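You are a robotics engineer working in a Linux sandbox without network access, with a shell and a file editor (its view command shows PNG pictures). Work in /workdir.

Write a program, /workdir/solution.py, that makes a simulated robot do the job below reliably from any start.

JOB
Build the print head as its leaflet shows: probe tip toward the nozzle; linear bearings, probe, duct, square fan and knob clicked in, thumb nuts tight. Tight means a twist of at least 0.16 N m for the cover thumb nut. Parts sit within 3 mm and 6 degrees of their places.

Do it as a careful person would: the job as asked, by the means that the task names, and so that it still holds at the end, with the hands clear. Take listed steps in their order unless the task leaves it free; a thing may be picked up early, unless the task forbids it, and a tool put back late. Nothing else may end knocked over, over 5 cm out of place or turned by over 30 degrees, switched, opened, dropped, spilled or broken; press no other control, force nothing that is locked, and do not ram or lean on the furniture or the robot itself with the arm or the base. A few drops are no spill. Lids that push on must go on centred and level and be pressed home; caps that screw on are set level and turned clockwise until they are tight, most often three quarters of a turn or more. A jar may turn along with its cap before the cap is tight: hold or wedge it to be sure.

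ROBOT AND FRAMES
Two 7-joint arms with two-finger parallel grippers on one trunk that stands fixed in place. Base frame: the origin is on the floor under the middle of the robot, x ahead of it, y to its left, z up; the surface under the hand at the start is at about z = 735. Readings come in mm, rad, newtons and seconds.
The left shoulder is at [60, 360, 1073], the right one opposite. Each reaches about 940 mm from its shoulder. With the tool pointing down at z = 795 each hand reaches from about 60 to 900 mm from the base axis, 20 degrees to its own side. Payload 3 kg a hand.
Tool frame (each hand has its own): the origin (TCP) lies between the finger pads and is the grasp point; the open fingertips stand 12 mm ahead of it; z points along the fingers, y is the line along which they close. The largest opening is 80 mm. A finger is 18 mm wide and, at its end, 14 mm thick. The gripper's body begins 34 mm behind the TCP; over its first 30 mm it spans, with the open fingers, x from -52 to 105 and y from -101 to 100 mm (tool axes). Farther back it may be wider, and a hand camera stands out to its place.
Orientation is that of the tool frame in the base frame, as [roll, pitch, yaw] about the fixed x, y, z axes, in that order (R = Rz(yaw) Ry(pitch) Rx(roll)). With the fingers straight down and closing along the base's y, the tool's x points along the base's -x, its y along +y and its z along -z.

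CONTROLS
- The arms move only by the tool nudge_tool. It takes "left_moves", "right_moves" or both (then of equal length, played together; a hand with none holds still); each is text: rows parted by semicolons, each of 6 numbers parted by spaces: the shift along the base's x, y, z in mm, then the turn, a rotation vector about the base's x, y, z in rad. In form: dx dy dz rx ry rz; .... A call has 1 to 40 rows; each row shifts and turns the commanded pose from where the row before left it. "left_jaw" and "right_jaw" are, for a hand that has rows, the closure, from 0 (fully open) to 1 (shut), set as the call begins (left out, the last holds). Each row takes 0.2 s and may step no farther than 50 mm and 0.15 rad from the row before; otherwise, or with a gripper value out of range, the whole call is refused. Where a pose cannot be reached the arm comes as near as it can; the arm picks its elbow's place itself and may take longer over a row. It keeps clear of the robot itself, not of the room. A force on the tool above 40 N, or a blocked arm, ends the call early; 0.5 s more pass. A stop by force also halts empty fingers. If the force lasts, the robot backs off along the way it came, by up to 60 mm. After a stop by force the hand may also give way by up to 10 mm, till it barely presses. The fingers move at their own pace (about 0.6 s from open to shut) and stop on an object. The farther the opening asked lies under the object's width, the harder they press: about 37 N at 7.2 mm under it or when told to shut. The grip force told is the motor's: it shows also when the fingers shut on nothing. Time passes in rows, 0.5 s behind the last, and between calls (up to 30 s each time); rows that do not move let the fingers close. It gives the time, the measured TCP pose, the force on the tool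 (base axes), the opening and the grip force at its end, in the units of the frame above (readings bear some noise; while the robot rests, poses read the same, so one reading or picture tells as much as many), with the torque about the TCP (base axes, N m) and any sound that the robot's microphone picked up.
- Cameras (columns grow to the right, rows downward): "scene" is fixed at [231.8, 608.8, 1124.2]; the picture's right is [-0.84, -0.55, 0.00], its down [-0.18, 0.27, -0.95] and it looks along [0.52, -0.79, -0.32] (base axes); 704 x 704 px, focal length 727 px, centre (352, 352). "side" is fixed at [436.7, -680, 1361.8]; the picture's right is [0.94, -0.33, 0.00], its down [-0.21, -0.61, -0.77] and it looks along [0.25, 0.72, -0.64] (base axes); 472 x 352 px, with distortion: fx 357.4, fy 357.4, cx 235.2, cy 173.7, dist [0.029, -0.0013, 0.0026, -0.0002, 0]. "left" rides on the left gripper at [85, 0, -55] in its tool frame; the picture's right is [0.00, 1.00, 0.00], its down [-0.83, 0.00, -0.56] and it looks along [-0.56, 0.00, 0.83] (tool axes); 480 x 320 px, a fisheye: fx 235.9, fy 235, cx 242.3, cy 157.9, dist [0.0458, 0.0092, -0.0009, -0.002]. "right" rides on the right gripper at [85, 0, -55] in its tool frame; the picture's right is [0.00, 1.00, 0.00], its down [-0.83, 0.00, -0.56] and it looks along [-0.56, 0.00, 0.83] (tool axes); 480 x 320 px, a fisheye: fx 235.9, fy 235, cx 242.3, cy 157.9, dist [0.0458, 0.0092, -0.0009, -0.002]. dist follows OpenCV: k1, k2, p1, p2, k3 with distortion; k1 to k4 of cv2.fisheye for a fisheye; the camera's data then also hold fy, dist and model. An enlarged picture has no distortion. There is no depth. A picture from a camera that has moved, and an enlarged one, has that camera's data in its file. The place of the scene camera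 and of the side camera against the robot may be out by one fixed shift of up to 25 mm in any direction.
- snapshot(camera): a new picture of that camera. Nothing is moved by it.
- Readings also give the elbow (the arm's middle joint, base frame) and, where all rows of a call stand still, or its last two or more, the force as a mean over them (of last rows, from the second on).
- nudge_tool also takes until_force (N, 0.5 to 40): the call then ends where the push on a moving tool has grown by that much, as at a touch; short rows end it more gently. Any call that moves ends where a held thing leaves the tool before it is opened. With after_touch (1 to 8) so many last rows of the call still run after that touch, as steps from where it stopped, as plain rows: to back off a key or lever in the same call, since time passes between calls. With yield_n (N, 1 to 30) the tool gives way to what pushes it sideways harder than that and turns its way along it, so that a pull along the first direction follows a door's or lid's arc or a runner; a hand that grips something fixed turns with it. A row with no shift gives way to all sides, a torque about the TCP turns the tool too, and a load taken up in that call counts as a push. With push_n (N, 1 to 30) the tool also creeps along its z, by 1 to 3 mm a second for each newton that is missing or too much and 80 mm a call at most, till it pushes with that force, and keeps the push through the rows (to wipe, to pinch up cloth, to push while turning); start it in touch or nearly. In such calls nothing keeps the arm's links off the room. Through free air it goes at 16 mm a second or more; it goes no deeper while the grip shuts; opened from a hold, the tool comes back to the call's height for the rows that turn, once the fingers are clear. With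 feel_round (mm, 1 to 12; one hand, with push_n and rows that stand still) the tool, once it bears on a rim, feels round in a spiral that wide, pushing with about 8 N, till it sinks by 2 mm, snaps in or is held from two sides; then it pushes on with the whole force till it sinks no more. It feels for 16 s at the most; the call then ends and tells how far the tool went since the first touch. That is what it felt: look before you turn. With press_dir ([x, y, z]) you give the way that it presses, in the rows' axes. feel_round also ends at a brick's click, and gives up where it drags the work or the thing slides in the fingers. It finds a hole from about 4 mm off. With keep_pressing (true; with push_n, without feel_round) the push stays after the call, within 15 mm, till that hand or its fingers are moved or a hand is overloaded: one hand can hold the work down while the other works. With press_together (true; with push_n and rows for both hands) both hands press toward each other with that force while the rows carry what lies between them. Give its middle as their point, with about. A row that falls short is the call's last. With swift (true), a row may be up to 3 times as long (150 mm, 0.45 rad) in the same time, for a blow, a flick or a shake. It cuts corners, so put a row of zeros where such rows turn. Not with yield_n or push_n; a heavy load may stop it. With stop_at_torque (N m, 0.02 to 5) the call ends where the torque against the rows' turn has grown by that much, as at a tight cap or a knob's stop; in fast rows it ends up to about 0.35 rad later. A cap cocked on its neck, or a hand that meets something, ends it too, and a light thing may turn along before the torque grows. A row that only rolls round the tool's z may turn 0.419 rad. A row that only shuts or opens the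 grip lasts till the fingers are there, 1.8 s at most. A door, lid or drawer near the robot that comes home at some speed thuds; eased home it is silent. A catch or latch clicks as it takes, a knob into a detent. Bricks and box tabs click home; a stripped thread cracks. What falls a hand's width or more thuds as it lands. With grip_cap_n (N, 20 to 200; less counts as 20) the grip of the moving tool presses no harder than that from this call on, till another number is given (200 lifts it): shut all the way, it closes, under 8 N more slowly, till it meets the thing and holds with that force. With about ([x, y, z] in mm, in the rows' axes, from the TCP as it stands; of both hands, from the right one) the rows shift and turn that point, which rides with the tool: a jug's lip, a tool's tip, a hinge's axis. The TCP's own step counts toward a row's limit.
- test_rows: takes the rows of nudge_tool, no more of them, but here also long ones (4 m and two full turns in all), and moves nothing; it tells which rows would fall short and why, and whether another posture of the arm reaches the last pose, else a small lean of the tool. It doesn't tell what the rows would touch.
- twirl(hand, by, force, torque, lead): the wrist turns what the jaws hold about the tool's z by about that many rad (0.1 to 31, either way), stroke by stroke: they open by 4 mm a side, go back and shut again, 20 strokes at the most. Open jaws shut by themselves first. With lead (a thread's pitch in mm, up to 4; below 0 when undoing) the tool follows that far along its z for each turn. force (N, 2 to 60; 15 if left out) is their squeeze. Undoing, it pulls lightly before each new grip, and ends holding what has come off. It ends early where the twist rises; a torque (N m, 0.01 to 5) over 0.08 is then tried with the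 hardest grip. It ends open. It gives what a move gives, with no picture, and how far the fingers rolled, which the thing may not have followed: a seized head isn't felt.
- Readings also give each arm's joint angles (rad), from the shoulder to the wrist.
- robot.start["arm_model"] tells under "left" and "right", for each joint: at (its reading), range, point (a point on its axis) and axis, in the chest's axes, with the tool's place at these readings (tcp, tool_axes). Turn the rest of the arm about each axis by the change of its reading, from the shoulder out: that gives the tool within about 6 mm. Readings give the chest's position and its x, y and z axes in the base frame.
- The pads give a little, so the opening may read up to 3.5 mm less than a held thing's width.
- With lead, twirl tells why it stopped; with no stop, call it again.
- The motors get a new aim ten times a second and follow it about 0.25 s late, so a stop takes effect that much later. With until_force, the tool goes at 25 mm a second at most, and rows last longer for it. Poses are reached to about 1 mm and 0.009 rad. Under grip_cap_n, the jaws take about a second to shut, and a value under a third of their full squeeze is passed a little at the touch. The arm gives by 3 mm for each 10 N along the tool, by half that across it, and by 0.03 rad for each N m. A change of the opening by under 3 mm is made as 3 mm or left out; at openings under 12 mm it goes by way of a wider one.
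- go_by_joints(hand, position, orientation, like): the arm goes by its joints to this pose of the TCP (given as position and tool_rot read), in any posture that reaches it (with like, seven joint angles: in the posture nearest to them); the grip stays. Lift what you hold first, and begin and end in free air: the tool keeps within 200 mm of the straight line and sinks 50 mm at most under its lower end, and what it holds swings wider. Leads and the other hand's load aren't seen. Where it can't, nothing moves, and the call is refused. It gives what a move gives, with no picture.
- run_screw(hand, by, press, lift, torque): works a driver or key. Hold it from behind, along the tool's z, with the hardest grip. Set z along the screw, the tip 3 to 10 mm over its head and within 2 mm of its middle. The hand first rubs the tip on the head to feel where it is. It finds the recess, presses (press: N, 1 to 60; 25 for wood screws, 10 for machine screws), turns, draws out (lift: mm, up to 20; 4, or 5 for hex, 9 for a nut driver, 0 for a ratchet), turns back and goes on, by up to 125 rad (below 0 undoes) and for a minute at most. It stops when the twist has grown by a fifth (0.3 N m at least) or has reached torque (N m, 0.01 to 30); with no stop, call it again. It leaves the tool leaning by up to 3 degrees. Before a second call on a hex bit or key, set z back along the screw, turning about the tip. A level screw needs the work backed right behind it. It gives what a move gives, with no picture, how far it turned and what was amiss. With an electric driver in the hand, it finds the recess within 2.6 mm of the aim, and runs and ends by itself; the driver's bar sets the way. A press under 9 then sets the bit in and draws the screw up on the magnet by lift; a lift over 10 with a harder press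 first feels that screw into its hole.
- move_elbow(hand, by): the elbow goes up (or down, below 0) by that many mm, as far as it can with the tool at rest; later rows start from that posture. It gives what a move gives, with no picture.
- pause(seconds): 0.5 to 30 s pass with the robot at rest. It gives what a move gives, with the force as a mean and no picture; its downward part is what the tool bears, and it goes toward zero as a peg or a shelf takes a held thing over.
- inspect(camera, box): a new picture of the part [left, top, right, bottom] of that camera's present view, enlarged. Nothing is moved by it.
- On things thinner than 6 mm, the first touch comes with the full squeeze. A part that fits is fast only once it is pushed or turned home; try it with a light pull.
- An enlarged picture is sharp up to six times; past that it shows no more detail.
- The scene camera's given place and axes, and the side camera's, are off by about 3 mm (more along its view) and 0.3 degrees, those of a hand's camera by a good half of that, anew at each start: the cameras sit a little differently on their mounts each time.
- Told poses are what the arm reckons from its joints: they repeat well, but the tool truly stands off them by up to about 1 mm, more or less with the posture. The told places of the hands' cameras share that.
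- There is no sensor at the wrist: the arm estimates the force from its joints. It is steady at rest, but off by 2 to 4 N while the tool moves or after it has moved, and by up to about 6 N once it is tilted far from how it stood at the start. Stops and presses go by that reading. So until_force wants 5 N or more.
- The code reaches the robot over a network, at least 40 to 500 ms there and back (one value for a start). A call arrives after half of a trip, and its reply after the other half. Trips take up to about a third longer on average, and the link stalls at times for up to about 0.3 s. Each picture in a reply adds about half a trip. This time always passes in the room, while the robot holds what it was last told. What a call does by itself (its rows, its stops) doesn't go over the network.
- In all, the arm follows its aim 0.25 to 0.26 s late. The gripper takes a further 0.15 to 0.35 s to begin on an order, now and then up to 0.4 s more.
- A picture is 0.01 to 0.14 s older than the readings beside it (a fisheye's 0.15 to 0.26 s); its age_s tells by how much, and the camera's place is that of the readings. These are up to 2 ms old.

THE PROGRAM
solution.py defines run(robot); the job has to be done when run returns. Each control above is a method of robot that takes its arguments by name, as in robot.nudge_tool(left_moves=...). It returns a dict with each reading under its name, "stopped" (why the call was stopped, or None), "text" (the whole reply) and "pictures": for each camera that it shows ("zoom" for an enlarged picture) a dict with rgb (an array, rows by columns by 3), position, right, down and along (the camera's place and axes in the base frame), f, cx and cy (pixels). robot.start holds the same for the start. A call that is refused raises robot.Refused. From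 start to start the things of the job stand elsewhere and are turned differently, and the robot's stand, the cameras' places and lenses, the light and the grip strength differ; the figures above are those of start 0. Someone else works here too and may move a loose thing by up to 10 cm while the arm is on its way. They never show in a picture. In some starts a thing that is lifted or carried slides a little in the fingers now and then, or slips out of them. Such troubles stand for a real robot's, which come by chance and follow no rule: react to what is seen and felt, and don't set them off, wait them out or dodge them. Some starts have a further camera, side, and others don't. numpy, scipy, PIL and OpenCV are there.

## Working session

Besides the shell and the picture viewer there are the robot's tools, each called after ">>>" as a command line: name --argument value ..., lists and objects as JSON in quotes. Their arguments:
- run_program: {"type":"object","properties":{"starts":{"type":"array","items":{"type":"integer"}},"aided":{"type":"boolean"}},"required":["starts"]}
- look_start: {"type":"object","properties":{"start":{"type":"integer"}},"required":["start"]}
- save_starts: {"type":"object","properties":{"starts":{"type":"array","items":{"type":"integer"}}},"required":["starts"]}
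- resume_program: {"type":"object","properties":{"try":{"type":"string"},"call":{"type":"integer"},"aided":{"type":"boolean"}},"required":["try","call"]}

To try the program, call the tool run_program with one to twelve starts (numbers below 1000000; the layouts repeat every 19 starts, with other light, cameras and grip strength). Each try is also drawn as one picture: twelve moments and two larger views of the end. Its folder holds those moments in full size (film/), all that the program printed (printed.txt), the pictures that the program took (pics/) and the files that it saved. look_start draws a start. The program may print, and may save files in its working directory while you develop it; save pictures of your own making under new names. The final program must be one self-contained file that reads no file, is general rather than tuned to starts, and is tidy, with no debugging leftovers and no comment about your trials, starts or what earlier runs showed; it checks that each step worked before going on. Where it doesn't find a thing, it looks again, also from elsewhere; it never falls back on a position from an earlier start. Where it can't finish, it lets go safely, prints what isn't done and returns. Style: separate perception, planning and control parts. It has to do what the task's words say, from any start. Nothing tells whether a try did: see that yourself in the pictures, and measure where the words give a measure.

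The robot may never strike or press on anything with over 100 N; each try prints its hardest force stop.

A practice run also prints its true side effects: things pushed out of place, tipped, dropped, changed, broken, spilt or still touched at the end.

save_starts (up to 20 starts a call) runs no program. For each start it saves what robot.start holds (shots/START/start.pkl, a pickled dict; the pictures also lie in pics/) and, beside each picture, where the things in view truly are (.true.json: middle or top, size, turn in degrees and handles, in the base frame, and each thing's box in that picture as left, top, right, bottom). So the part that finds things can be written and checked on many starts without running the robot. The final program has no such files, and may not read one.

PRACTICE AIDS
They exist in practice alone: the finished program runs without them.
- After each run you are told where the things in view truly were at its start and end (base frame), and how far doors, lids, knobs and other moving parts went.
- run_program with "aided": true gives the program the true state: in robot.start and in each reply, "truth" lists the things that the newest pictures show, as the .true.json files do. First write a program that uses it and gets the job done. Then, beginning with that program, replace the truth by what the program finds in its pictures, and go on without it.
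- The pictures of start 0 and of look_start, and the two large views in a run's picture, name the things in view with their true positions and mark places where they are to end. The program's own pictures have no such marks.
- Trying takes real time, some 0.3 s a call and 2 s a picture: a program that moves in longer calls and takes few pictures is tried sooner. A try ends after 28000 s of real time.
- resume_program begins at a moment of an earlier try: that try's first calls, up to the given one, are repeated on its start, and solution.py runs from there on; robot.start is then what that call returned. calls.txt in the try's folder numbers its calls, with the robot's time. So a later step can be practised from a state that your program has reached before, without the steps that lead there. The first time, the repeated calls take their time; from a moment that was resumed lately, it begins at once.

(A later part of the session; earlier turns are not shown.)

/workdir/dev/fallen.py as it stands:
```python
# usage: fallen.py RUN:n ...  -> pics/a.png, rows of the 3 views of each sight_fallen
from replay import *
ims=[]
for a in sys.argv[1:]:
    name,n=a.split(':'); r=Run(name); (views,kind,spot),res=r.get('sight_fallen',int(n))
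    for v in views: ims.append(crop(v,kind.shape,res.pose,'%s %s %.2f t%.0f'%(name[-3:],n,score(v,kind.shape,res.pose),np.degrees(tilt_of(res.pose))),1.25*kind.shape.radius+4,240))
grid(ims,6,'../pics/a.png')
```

View /workdir/pics/a.png

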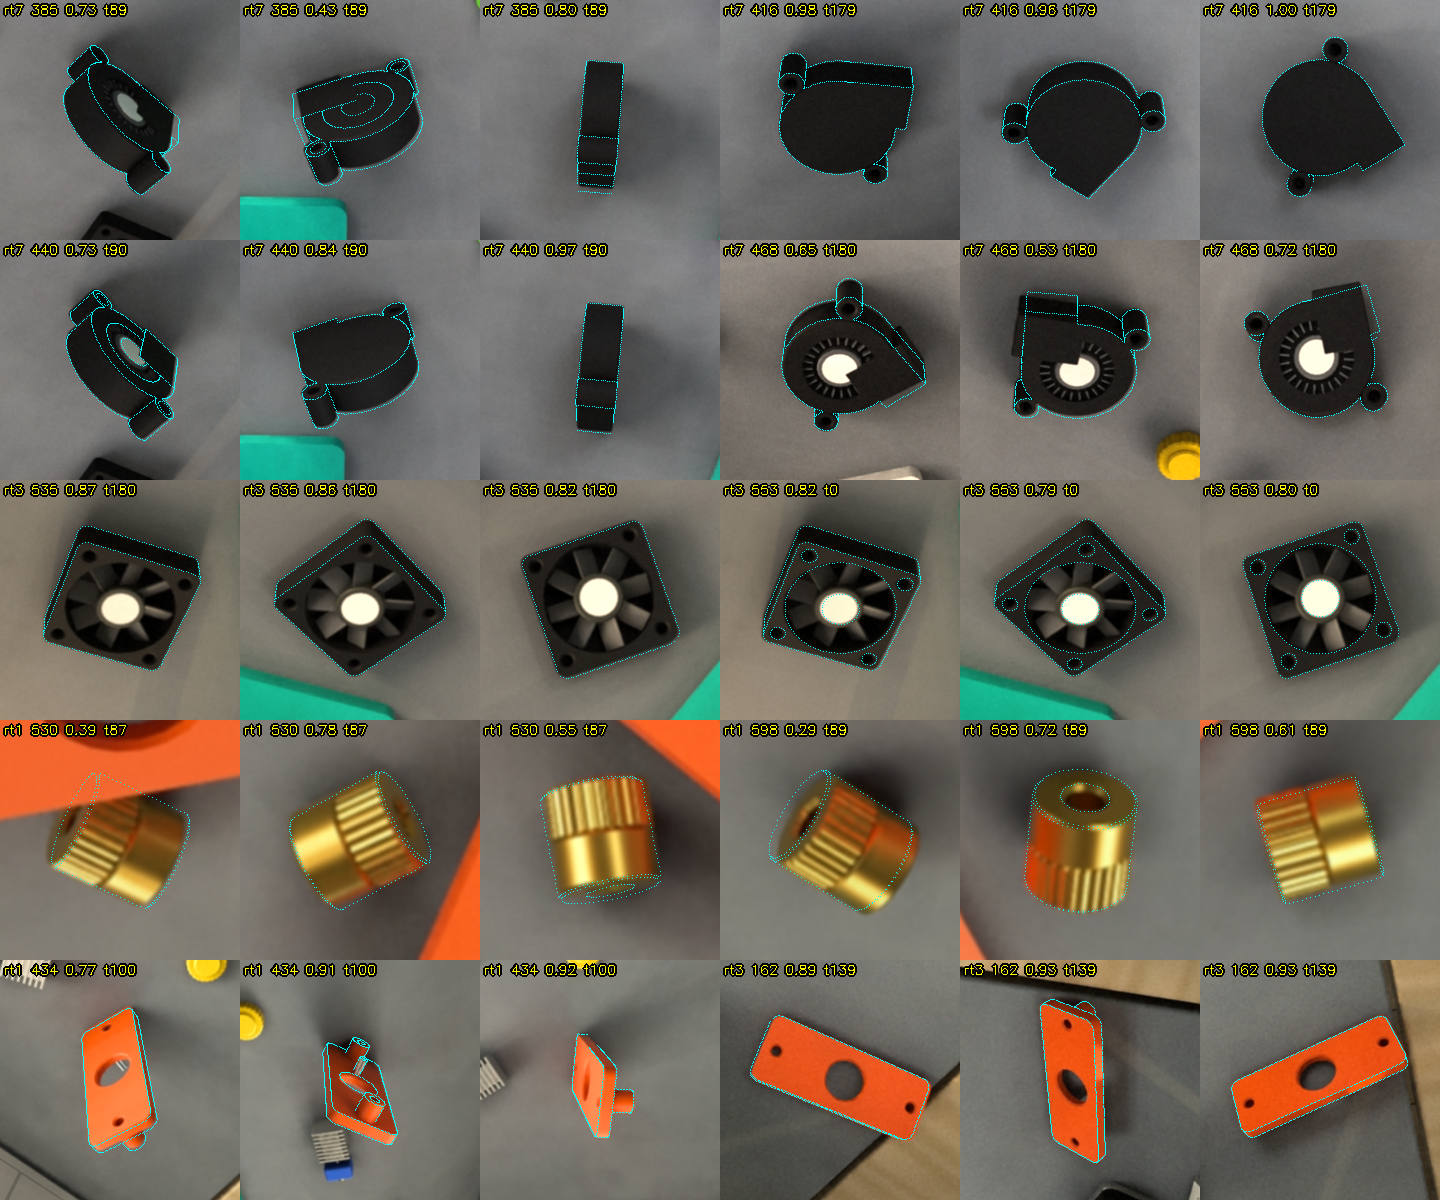

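```bash
cd /workdir
sed -n '/^class View/,/^def calibrate/p' src/30_view.py | grep -v '^\s*$' | sed -n '45,190p'; grep -v '^\s*$' src/20_kit.py | sed -n '24,84p'
```

```text
        pixels = self.project(points)
        clear = np.all((pixels > border) & (pixels < self.size - 1 - border), axis=1)
        for shape, T in self.blockers:
            back = inverse(T)
            clear[clear] = ~shape.hides(apply(back, points[clear]), apply(back, self.camera[:3, 3]), 0.8)
        return clear
    @cached_property
    def table_colour(self):
        pixels = self.image[::4, ::4].reshape(-1, 3)
        grey = pixels[(np.ptp(pixels, axis=1) < 0.22 * pixels.max(1)) & (pixels.max(1) > 25)]
        if self.usual_table is None:
            return np.median(grey if len(grey) > 100 else pixels, axis=0) + 0.1
        grey = grey[np.abs(np.log(grey.mean(1) / self.usual_table.mean())) < 0.4]
        return np.median(grey, axis=0) if len(grey) > 0.15 * len(pixels) else self.usual_table
    @cached_property
    def noise(self):
        return max(0.15, np.median(np.linalg.norm(self.image[::3, 2:] - self.image[::3, :-2], axis=2)) / 2)
    @cached_property
    def colours(self):
        """For each colour, how well each pixel has it (0 to 1)."""
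        balanced = (self.image / self.table_colour).astype(np.float32)
        hue, saturation, value = cv2.split(cv2.cvtColor(balanced, cv2.COLOR_RGB2HSV))
        lit = ramp(saturation * value, 0.06, 0.14)
        maps = {name: lit * ramp(-np.abs(wrap(hue - middle, 360)), -width - 4, -width + 4) * ramp(saturation, least - 0.08, least + 0.08)
                for name, (middle, width, least) in HUES.items()}
        maps['black'] = ramp(-value, -0.62, -0.48) * (1 - ramp(saturation * value, 0.14, 0.22))
        maps['white'] = ramp(value, 1.05, 1.25) * ramp(-saturation, -0.28, -0.2)
        maps['plain'] = ramp(-saturation, -0.65, -0.5)
        maps['metal'] = 1 - lit * ramp(saturation, 0.3, 0.45)
        maps['table'] = ramp(-self.relief, -0.8, -0.4) * ramp(-saturation, -0.3, -0.2) * ramp(value, 0.25, 0.4)
        return maps
    @cached_property
    def _edges(self):
        """Each pixel's edge direction as a doubled angle, scaled to 0..1 by how sharp the edge is."""
        dx, dy = (cv2.Sobel(self.image, cv2.CV_32F, *order, scale=1 / 8) for order in ((1, 0), (0, 1)))
        xx, yy, xy = ((a * b).sum(2) for a, b in ((dx, dx), (dy, dy), (dx, dy)))
        ridge = cv2.morphologyEx(np.sqrt(xx + yy), cv2.MORPH_TOPHAT, cv2.getStructuringElement(cv2.MORPH_ELLIPSE, (7, 7)))
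        tensor = cv2.GaussianBlur(np.dstack([xx - yy, 2 * xy, xx + yy + 1e-6]), (0, 0), 0.7)
        return tensor[..., :2] / tensor[..., 2:] * ramp(ridge, 0.8 * self.noise, 1.5 + 2.5 * self.noise)[..., None]
    @cached_property
    def relief(self):
        return np.linalg.norm(self._edges, axis=2)
    def edge_field(self, blur):
        blur = round(max(blur, 0.7), 1)
        if blur not in self._fields:
            self._fields[blur] = cv2.GaussianBlur(self._edges, (0, 0), blur) * max(1.0, blur / 1.5)
        return self._fields[blur]
    def _lines(self, T, points, tangents, border=2.0):
        """Of points on lines in a shape's frame, those that show, with their pixels and the lines' normals in the picture."""
        world = apply(T, points)
        pixels = self.project(world)
        along = (self.project(apply(T, points + 0.1 * tangents)) - pixels) / (0.1 * self.scale_at(T[:3, 3]))
        keep = self.shows(world, border) & (np.linalg.norm(along, axis=1) > 0.25)
        return points[keep], pixels[keep], unit(along[keep])[:, ::-1] * (1, -1)
    def edges_of(self, shape, T, most=None, border=2.0):
        return self._lines(T, *shape.visible_edges(apply(inverse(T), self.camera[:3, 3]), most), border)
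    def streaks_of(self, shape, T):
        return self._lines(T, shape.visible_faces(apply(inverse(T), self.camera[:3, 3]))['metal'], np.array(shape.axis))
    def faces_of(self, shape, T, most=None):
        """A shape's visible face points (in its own frame), by colour."""
        faces = shape.visible_faces(apply(inverse(T), self.camera[:3, 3]), most)
        faces = {colour: points[self.shows(apply(T, points))] for colour, points in faces.items()}
        return {colour: points for colour, points in faces.items() if len(points)}
    def _slopes_across(self, pixels, normals, span):
        """How sharply the colour changes along short lines across edge points; soft shading is left out."""
        lines = pixels[:, None] + normals[:, None] * np.arange(-span - 5, span + 6)[:, None]
        profile = sum(sample(self.image, lines + k * (normals[:, None, ::-1] * (-1, 1))) for k in (-2, 0, 2)) / 3
        slope = np.linalg.norm(profile[:, 2:] - profile[:, :-2], axis=2) / 2
        return cv2.morphologyEx(slope, cv2.MORPH_TOPHAT, np.ones((1, 9)))[:, 4:-4]
    def edge_share(self, shape, T):
        """The share of a shape's edges that show as sharp edges in the picture."""
        _, pixels, normals = self.edges_of(shape, T, 500, 8)
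        if len(pixels) < 12:
            return 0.0
        near = int(np.clip(round(0.3 * self.scale_at(T[:3, 3])), 1, 3))
        return float(ramp(self._slopes_across(pixels, normals, near).max(1), 0.6 * self.noise, 0.6 + 1.6 * self.noise).mean())
    def match_edges(self, shape, T, reach):
        """Seeks the picture's edges within `reach` of the shape's.
        Gives the shape's points, the pixels found, the normals (scaled from pixels to mm) and weights.
        """
        scale = self.scale_at(apply(T, shape.middle))
        span = max(3, int(reach * scale))
        points, pixels, normals = self.edges_of(shape, T, 1500, span + 3)
        if not len(points):
            return points, pixels, normals, np.zeros(0)
        steps = np.arange(1 - span, span)
        slope = self._slopes_across(pixels, normals, span)
        before, at, after = slope[:, :-2], slope[:, 1:-1], slope[:, 2:]
        peaks = (at >= before) & (at > after) & (at > 0.4 + self.noise)
        best = np.arange(len(points)), np.argmax(peaks * np.sqrt(at) * np.exp(-(steps / span) ** 2), axis=1)
        offset = steps[best[1]] + 0.5 * (before - after)[best] / np.minimum((before - 2 * at + after)[best], -1e-6)
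        ok = peaks[best]
        found = pixels[ok] + normals[ok] * offset[ok, None]
        return points[ok], found, normals[ok] / scale, np.minimum(at[best][ok] / 6, 1)
def shifted_pixels(view, T, points, shifts):
    """Where points of a shape at T show, for each of some small shifts."""
    world = apply(T, points)
    pixels = view.project(world)
    rates = np.stack([view.project(world + step) - pixels for step in np.eye(3)])
    return (shifts @ rates.reshape(3, -1)).reshape(len(shifts), -1, 2) + pixels
def line_likeness(view, T, lines, shifts, slack):
    """How well the picture's edges run along a shape's lines, within `slack`."""
    points, _, normals = lines
    if len(points) < 12:
        return np.zeros(len(shifts))
    doubled = np.c_[normals[:, 0] ** 2 - normals[:, 1] ** 2, 2 * normals[:, 0] * normals[:, 1]]
    seen = sample(view.edge_field(slack * view.scale_at(apply(T, points[0]))), shifted_pixels(view, T, points, shifts))
    return seen.reshape(len(shifts), -1) @ doubled.ravel() / len(points)
def colour_likeness(view, shape, T, shifts):
    """How well the picture has a shape's colours. Bare metal may mirror any colour over half of it."""
    shares = {colour: sample(view.colours[colour], shifted_pixels(view, T, points, shifts)).mean(1)
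              for colour, points in view.faces_of(shape, T, 100).items()}
    metal = np.minimum(2 * shares.pop('metal', np.zeros(len(shifts))), 1)
    return (1 - shape.metal_share * (1 - metal)) * (np.mean(list(shares.values()), axis=0) if shares else 1)
def likeness(view, shape, T, shifts=np.zeros((1, 3)), slack=0.3):
    """A quick measure of how well a view shows the shape at T, shifted by each of `shifts`."""
    lines = line_likeness(view, T, view.edges_of(shape, T, 260), shifts, slack)
    if shape.axis:
        lines += line_likeness(view, T, view.streaks_of(shape, T), shifts, slack)
    return (lines + 0.15) * colour_likeness(view, shape, T, shifts)
def streakiness(view, shape, T, width=0.6, turns=(0.0,)):
    """The share of the edges on a rod that run along it to within about half of `width`, if it were turned by each of `turns`."""
    points, pixels, _ = view.streaks_of(shape, T)
    if not len(points):
        return np.zeros(len(turns))
    seen = sample(view.edge_field(1.5), pixels[None])[0] @ (1, 1j)
    ahead = np.array([apply(T, points + apply(level_pose(yaw=turn), shape.axis)) for turn in turns])
    ways = unit(view.project(ahead) - pixels) @ (1, 1j)
    return np.exp(-(np.angle(-seen * ways.conj() ** 2) / width) ** 2) @ np.abs(seen) / (np.abs(seen).sum() + 0.1)
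def score(view, shape, T):
    """How well a view shows the shape at T, from 0 to 1."""
    streaks = ramp(streakiness(view, shape, T)[0], 0.1, 0.4) if shape.axis else 1
    return float(view.edge_share(shape, T) * colour_likeness(view, shape, T, np.zeros((1, 3)))[0] * streaks)
def search(views, shape, poses, shifts, slack, count=1):
    """Tries each pose with each shift; gives the best few that are unlike each other."""
    ranked = []
    for T in poses:
        merit = sum(likeness(view, shape, T, shifts, slack) for view in views)
        ranked.append((merit.max(), shifted(T, shifts[merit.argmax()])))
    best = []
    for _, T in sorted(ranked, key=lambda item: -item[0]):
        if len(best) < count and all(angle_between(T, B) > 0.15 or gap_between(T, B) > 4 for B in best):
            best.append(T)
    return best
def shift_grid(reach, step, axes=np.eye(3)[:2]):
    line = np.arange(-round(reach / step), round(reach / step) + 1) * step
    teal = [block(128, 152, 0, 5.9, corner=7.1)]
    teal += pocket(24.6, 15.6, 11.9, -38, 63) + pocket(24.6, 15.6, 11.9, 22, 63) + pocket(43.2, 43.2, 14.9, -8, 22)
    teal += pocket(23, 27, 33, -16, -20) + [block(23, 27, 5.9, 29.9, -16, -20)]
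    teal += wall_pair(12.6, 17.2, 21.9, -51, -36, 1) + [block(12.6, 17.2, 5.9, 13.8, -51, -36)]
    teal += [peg(2, 5.9, 17.4, 14.5, -10.4), peg(2, 5.9, 17.4, 55, -48), peg(2.9, 5.9, 14.2, 21, -66)]
    for x, y in square_of(16, -16, -20):
        teal += [post(2.7, 5.9, 46.5, x, y, 16), peg(1.5, 46.5, 51.5, x, y)]
    teal += [post(5, 5.9, 29.5, x, 22) for x in (-50, 34)]
    studs = [peg(2.4, 29.5, 63.9, x, 22) for x in (-50, 34)]
    return Shape([(s, 'teal') for s in teal] + [(s, 'metal') for s in studs], spacing=1.2)
def probe_shape():
    outline, end = circle(6, 0, 6), circle(5, 0, 6)
    return Shape([(np.r_[prism(outline, -14, 21, 1), lay(end, 22, 1)], 'metal'),
                  (np.r_[prism(outline, -21, -14, 1), lay(end, -22, 1)], 'orange')], [band(outline, -14, 1)], axis=(0, 1, 0))
def bearing_shape():
    outline = circle(7.5, 0, 7.5)
    marks = [band(outline, x, 0) for x in (-8.8, -7.7, 7.7, 8.8)]
    marks += [mark(circle(6.3, 0, 7.5), 12 * side, 0, side) for side in (-1, 1)]
    return Shape([(np.r_[prism(outline, -11.4, 11.4, 0), prism(circle(6.9, 0, 7.5), -12, 12, 0)], 'metal')], marks, axis=(1, 0, 0))
def duct_shape():
    spout = np.r_[lay(rectangle(16, 15, 0, 7.5), -10.99, 0), lay(rectangle(10.2, 10.4, 2, 17.8), -26.9, 0)]
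    return Shape([(block(22, 16, 0, 15, corner=1.5, steps=3), 'purple'), (spout, 'purple')], [rim(4, 15)])
def blower_shape():
    lugs = ((21, -18), (-19.5, 19.6))
    solids = [post(23, 0, 14.7, sides=48), block(19.8, 26.6, 0, 14.8, -13, -13.7)] + [post(5, 0, 14.7, *p) for p in lugs]
    return Shape([(s, 'black') for s in solids], [rim(14.9, 14.7), rim(7, 14.7)] + [rim(3.2, 14.7, *p) for p in lugs])
def hot_end_shape():
    metal = [block(21.9, 1.6, 0, 15.9, 0, y) for y in np.linspace(-12.2, 12.2, 8)]
    metal += [block(14, 25, 1.5, 14.5), prism(circle(2, 0, 8, 12), -20, -13, 1)]
    nozzle = np.r_[prism(circle(3, 0, 8, 12), -35, -31, 1), [[0, -39, 8]]]
    return Shape([(s, 'metal') for s in metal] + [(block(19.6, 11.9, 1.2, 14.8, 0, -26, 1.5, 3), 'blue'), (nozzle, 'metal')])
def motor_shape():
    solids = [(block(41.8, 41.8, 0, 6, corner=3, steps=1), 'metal'), (block(41.7, 41.7, 6, 18, corner=5, steps=1), 'black'),
              (block(41.8, 41.8, 18, 23.9, corner=3, steps=1), 'metal'), (post(10.7, 23.9, 25.8, sides=32), 'metal'),
              (peg(2.5, 25.8, 57), 'metal')]
    sides = rectangle(41.9, 41.9, corner=4, steps=1)
    return Shape(solids, [rim(1.55, 23.9, *p) for p in square_of(15.5)] + [band(sides, z, 2) for z in (6, 18)])
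def body_shape():
    solids = [(block(100, 38, 0, 6.5, corner=5.2), 'orange'), (peg(2.4, 6.5, 16.8, -17), 'metal'),
              (post(1.79, 16.7, 17, -17), 'plain')]
    solids += [(post(6, 6.5, 17.6, x), 'orange') for x in (-42, 42)]
    return Shape(solids, [rim(12.3, 6.5), rim(2.8, 17.6, -42), rim(2.8, 17.6, 42)])
def ring_shape(radius, height, chamfer, colour, rims):
    solid = np.r_[post(radius, chamfer, height - chamfer, sides=32), post(radius - chamfer, 0, height, sides=32)]
    return Shape([(solid, colour)], [rim(r, height) for r in rims], spacing=0.6)
def cover_shape():
    return Shape([(block(100, 32, 0, 7, corner=5.2), 'white')], [rim(4.05, 7), rim(3.7, 7, -42), rim(3.7, 7, 42)])
def nut_shape():
    return Shape([(post(10.7, 4.6, 12.9, sides=48), 'red'), (post(7, 0, 4.6), 'red')], [rim(4.55, 13), rim(2.8, 13)], 0.6)
def knob_shape():
    cap = np.r_[post(8, 7.2, 9.2, sides=32), lay(circle(7.2), 10)]
    return Shape([(post(11.8, 0.3, 7.2, sides=48), 'yellow'), (cap, 'yellow')], spacing=0.6)
def fan_shape():
    return Shape([(block(41, 41, 0, 10, corner=3.1), 'black')], [rim(17.9, 10), rim(6, 10)] + [rim(2.5, 10, *p) for p in square_of(16)])
@lru_cache(maxsize=None)
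def hand_shape(opening):
    """The gripper in its tool frame: fingers, palm, the box on its back and the wrist."""
    solids = []
    for side in (-1, 1):
        def section(width, inner, outer, z):
            return lay(rectangle(width, outer - inner, 0, side * (opening + inner + outer) / 2), z)
```

```bash
cd /workdir && sed -n '/^def circle/,$p' src/10_geometry.py | grep -v '^\s*$'
```

```text
def circle(radius, x=0.0, y=0.0, sides=32):
    a = np.arange(sides) * 2 * np.pi / sides
    radius *= 2 / (1 + np.cos(np.pi / sides))
    return np.c_[x + radius * np.cos(a), y + radius * np.sin(a)]
def rectangle(width, depth, x=0.0, y=0.0, corner=0.0, steps=5):
    """A rectangle's outline; its corners are rounded, or with steps=1 cut off."""
    points = []
    for k, (sx, sy) in enumerate(((1, 1), (-1, 1), (-1, -1), (1, -1))):
        for a in (k + np.linspace(0, 1, steps + 1 if corner else 1)) * np.pi / 2:
            points.append((x + sx * (width / 2 - corner) + corner * np.cos(a),
                           y + sy * (depth / 2 - corner) + corner * np.sin(a)))
    return np.array(points)
def lay(outline, level, axis=2):
    """Lays a flat outline into the plane at `level` across the given axis."""
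    return np.insert(np.asarray(outline, float), axis, level, axis=1)
def prism(outline, low, high, axis=2):
    return np.r_[lay(outline, low, axis), lay(outline, high, axis)]
def mark(outline, level, axis=2, facing=1):
    """A closed line drawn on a flat face, such as the rim of a hole."""
    line = lay(outline, level, axis)
    return line, np.tile(np.eye(3)[axis] * facing, (len(line), 1))
def band(outline, level, axis):
    """A closed line drawn round a rod."""
    line = lay(outline, level, axis)
    return line, unit(line + np.roll(line, -1, 0) - 2 * line.mean(0))
class Shape:
    """A rigid thing made of coloured convex solids, with lines marked on its faces.
    A metal rod has an `axis`, along which the light streaks on it.
    """
    CREASE = np.cos(np.radians(35))
    def __init__(self, solids, marks=(), spacing=0.8, axis=None):
        self.solids, self.axis = solids, axis
        self.palette = sorted({colour for _, colour in solids})
        self.corners = np.concatenate([points for points, _ in solids])
        self.low, self.high = self.corners.min(0), self.corners.max(0)
        self.middle = (self.low + self.high) / 2
        self.radius = np.linalg.norm(self.corners - self.middle, axis=1).max()
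        hulls = [ConvexHull(points) for points, _ in solids]
        self.planes = [np.unique(hull.equations.round(7), axis=0) for hull in hulls]
        self.balls = [(h.points.mean(0), np.linalg.norm(h.points - h.points.mean(0), axis=1).max()) for h in hulls]
        self._sample_edges(hulls, marks, spacing)
        self._sample_faces(hulls, [colour for _, colour in solids], 2.5 * spacing)
    def _sample_edges(self, hulls, marks, spacing):
        segments = [(line, np.roll(line, -1, 0), normals, normals) for line, normals in marks]
        for hull in hulls:
            normals = hull.equations[:, :3]
            face, corner = np.nonzero(hull.neighbors > np.arange(len(normals))[:, None])
            other = hull.neighbors[face, corner]
            bent = np.sum(normals[face] * normals[other], 1) < 0.9999
            face, corner, other = face[bent], corner[bent], other[bent]
            ends = [hull.points[hull.simplices[face, (corner + k) % 3]] for k in (1, 2)]
            segments.append((*ends, normals[face], normals[other]))
        a, b, one, two = (np.concatenate(column) for column in zip(*segments))
        length = np.linalg.norm(b - a, axis=1)
        count = np.maximum(1, (length / spacing + 0.37).astype(int))
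        k = np.repeat(np.arange(len(a)), count)
        share = (np.arange(len(k)) - np.repeat(np.cumsum(count) - count, count) + 0.5) / count[k]
        points = a[k] + (b - a)[k] * share[:, None]
        bare = ~(self.contains(points + 0.2 * one[k] - 0.1 * two[k]) | self.contains(points + 0.2 * two[k] - 0.1 * one[k]))
        k = k[bare]
        self.edge_points, self.edge_tangents = points[bare], unit(b - a)[k]
        self.edge_normals = one[k], two[k]
        agreement = np.sum(one[k] * two[k], 1)
        self.edge_drawn = (agreement < self.CREASE) | (agreement > 0.99999)
    def _sample_faces(self, hulls, colours, spacing):
        triangles = np.concatenate([hull.points[hull.simplices] for hull in hulls])
        normals = np.concatenate([hull.equations[:, :3] for hull in hulls])
        colours = np.repeat(colours, [len(hull.simplices) for hull in hulls])
        sides = triangles[:, 1:] - triangles[:, :1]
        area = np.cumsum(np.linalg.norm(np.cross(sides[:, 0], sides[:, 1]), axis=1) / 2)
        k = np.searchsorted(area, np.arange(spacing ** 2 / 2, area[-1], spacing ** 2))
        shares = np.outer(np.arange(1, len(k) + 1), (0.7548777, 0.5698403)) % 1
        shares = np.where(shares.sum(1, keepdims=True) > 1, 1 - shares, shares)
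        points = triangles[k, 0] + np.einsum('ni,nij->nj', shares, sides[k])
        bare = ~self.contains(points + 0.1 * normals[k])
        self.face_points, self.face_normals, self.face_colours = points[bare], normals[k][bare], colours[k][bare]
        self.metal_share = np.mean(self.face_colours == 'metal')
    def clearance(self, points):
        """About how far each point is from the shape; below 0 inside it."""
        return np.min([(points @ planes[:, :3].T + planes[:, 3]).max(1) for planes in self.planes], axis=0)
    def contains(self, points):
        return self.clearance(points) < 0
    def hides(self, points, eye, margin=-0.08):
        """Which points the shape, grown by `margin`, hides from the eye."""
        hidden = np.zeros(len(points), bool)
        rays = unit(eye - points)
        for planes, (centre, radius) in zip(self.planes, self.balls):
            offset = centre - points
            ahead = np.einsum('ij,ij->i', offset, rays)
            reach = radius + 2 * max(margin, 0)
            near = ~hidden & (ahead > -reach) & (np.einsum('ij,ij->i', offset, offset) - ahead ** 2 < reach ** 2)
            if near.any():
                rate = rays[near] @ planes[:, :3].T + 1e-12
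                cut = (margin - planes[:, 3] - points[near] @ planes[:, :3].T) / rate
                hidden[near] = np.where(rate < 0, cut, 0).max(1) < np.where(rate > 0, cut, 1e9).min(1)
        return hidden
    def visible_edges(self, eye, most=None):
        """Points on the edges that show from the eye, and the edges' directions."""
        rays = unit(eye - self.edge_points)
        one, two = (np.einsum('ij,ij->i', normals, rays) for normals in self.edge_normals)
        k = np.flatnonzero(((one > 0) != (two > 0)) | (self.edge_drawn & (np.minimum(one, two) > 0.1)))
        k = thin_out(k, most)
        k = k[~self.hides(self.edge_points[k], eye)]
        return self.edge_points[k], self.edge_tangents[k]
    def visible_faces(self, eye, most=None):
        """Points on the faces that show from the eye, by colour."""
        facing = np.einsum('ij,ij->i', self.face_normals, unit(eye - self.face_points)) > 0.3
        faces = {colour: thin_out(self.face_points[facing & (self.face_colours == colour)], most) for colour in self.palette}
        return {colour: points[~self.hides(points, eye)] for colour, points in faces.items()}
def joined(things):
    """One shape made of (shape, pose) pairs."""
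    return Shape([(apply(T, points), colour) for shape, T in things for points, colour in shape.solids], spacing=1.5)
def thin_out(items, most):
    return items if most is None or len(items) <= most else items[np.linspace(0, len(items) - 1, most).astype(int)]
```

```bash
cd /workdir/dev && grep -h "sight_fallen square\|sight_fallen drive" ../runs/029_start{1,7,10}/log.txt | cut -c1-70 | awk '{printf "%s %s %s t%s | ", $1,$4,$5,$NF}'; python3 fallen.py 029_start1:$(grep "sight_fallen square" ../runs/029_start1/log.txt | head -1 | cut -d' ' -f1) 029_start10:$(grep "sight_fallen square" ../runs/029_start10/log.txt | head -1 | cut -d' ' -f1) $(grep "sight_fallen drive" ../runs/029_start7/log.txt | tail -2 | cut -d' ' -f1 | sed 's/^/029_start7:/'); sed -n '/def split/,/def vantage/p' ../src/40_reach.py
```

```text
205 fan 0.95 t90 | 232 fan 0.87 t0 | 260 fan 0.99 t90 | 278 fan 0.89 t90 | 306 fan 0.84 t1 | 489 gear 0.76 t87 | 505 gear 0.85 t89 | 530 gear 0.66 t87 | 550 gear 0.59 t90 | 557 gear 0.36 t32 | 565 gear 0.22 t43 | 572 gear 0.27 t17 | 598 gear 0.66 t89 | 755 gear 0.86 t88 | 769 gear 0.90 t90 | 794 gear 0.87 t2 | 210 fan 0.95 t91 | 241 fan 0.84 t0 | 265 fan 1.00 t90 | 280 fan 0.99 t90 | 305 fan 0.82 t0 |     def split(self, T):
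        """A tool pose's heading, counted the way that the wrist can turn, and its lean as a rotation vector."""
        axis = -T[:3, 2]
        lean = unit(np.cross(UP, axis)) * np.arccos(np.clip(axis[2], -1, 1))
        heading = yaw_of(pose(turn=-lean) @ T @ pose(turn=DOWN))
        middle = self.bearing(T[:3, 3]) + self.roll_middle
        return middle + wrap(heading - middle), lean

    def margin(self, T):
        """How far a tool pose is within reach, in mm; the roll counts 100 mm a radian."""
        out = T[:3, :3].T @ (T[:3, 3] - WRIST_BACK * T[:3, 2] - self.shoulder)
        distance = np.hypot(np.hypot(out[0], out[1]) - WRIST_ASIDE, out[2])
        roll = wrap(np.arctan2(-out[1], -out[0]) - self.roll_middle)
        across = -np.sign(self.shoulder[1]) * self.bearing(T[:3, 3])
        return min(distance - WRIST_NEAR, WRIST_FAR - distance, 100 * (self.roll_half - abs(roll)), 400 * (ACROSS - across))

    def bends_back(self, T):
        """Whether the tool points so far outward that the wrist would have to bend over backward."""
        return T[2, 2] > -np.cos(0.5) and T[:2, 2] @ unit((T[:3, 3] - self.shoulder)[:2]) > 0.15

    def upper_arm_lean(self, T):
        """How far the upper arm leans forward at a tool pose."""
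        out = T[:3, 3] - WRIST_BACK * T[:3, 2] - self.shoulder
        out -= WRIST_ASIDE * unit(out - (out @ T[:3, 2]) * T[:3, 2])
        distance = np.linalg.norm(out)
        bend = np.arccos(np.clip((UPPER_ARM ** 2 + distance ** 2 - FOREARM ** 2) / (2 * UPPER_ARM * distance), -1, 1))
        return np.arccos(out[2] / distance) - bend - ELBOW_AHEAD

    def path(self, A, B, step=45.0, turn=0.14):
        """Poses from A to B, the last being B."""
        (heading_a, lean_a), (heading_b, lean_b) = self.split(A), self.split(B)
        swing = 1.05 * np.hypot(heading_b - heading_a, np.linalg.norm(lean_b - lean_a)) + 0.3 * np.linalg.norm(lean_b - lean_a)
        count = int(max(1, np.ceil(gap_between(A, B) / step), np.ceil(swing / turn)))
        return [pose(A[:3, 3] + s * (B - A)[:3, 3], lean_a + s * (lean_b - lean_a))
                @ tool_pose((0, 0, 0), heading_a + s * (heading_b - heading_a)) for s in np.arange(1, count + 1) / count]

    def vantage(self, mount, target, distance, slant=0.3, swing=0.0):
```

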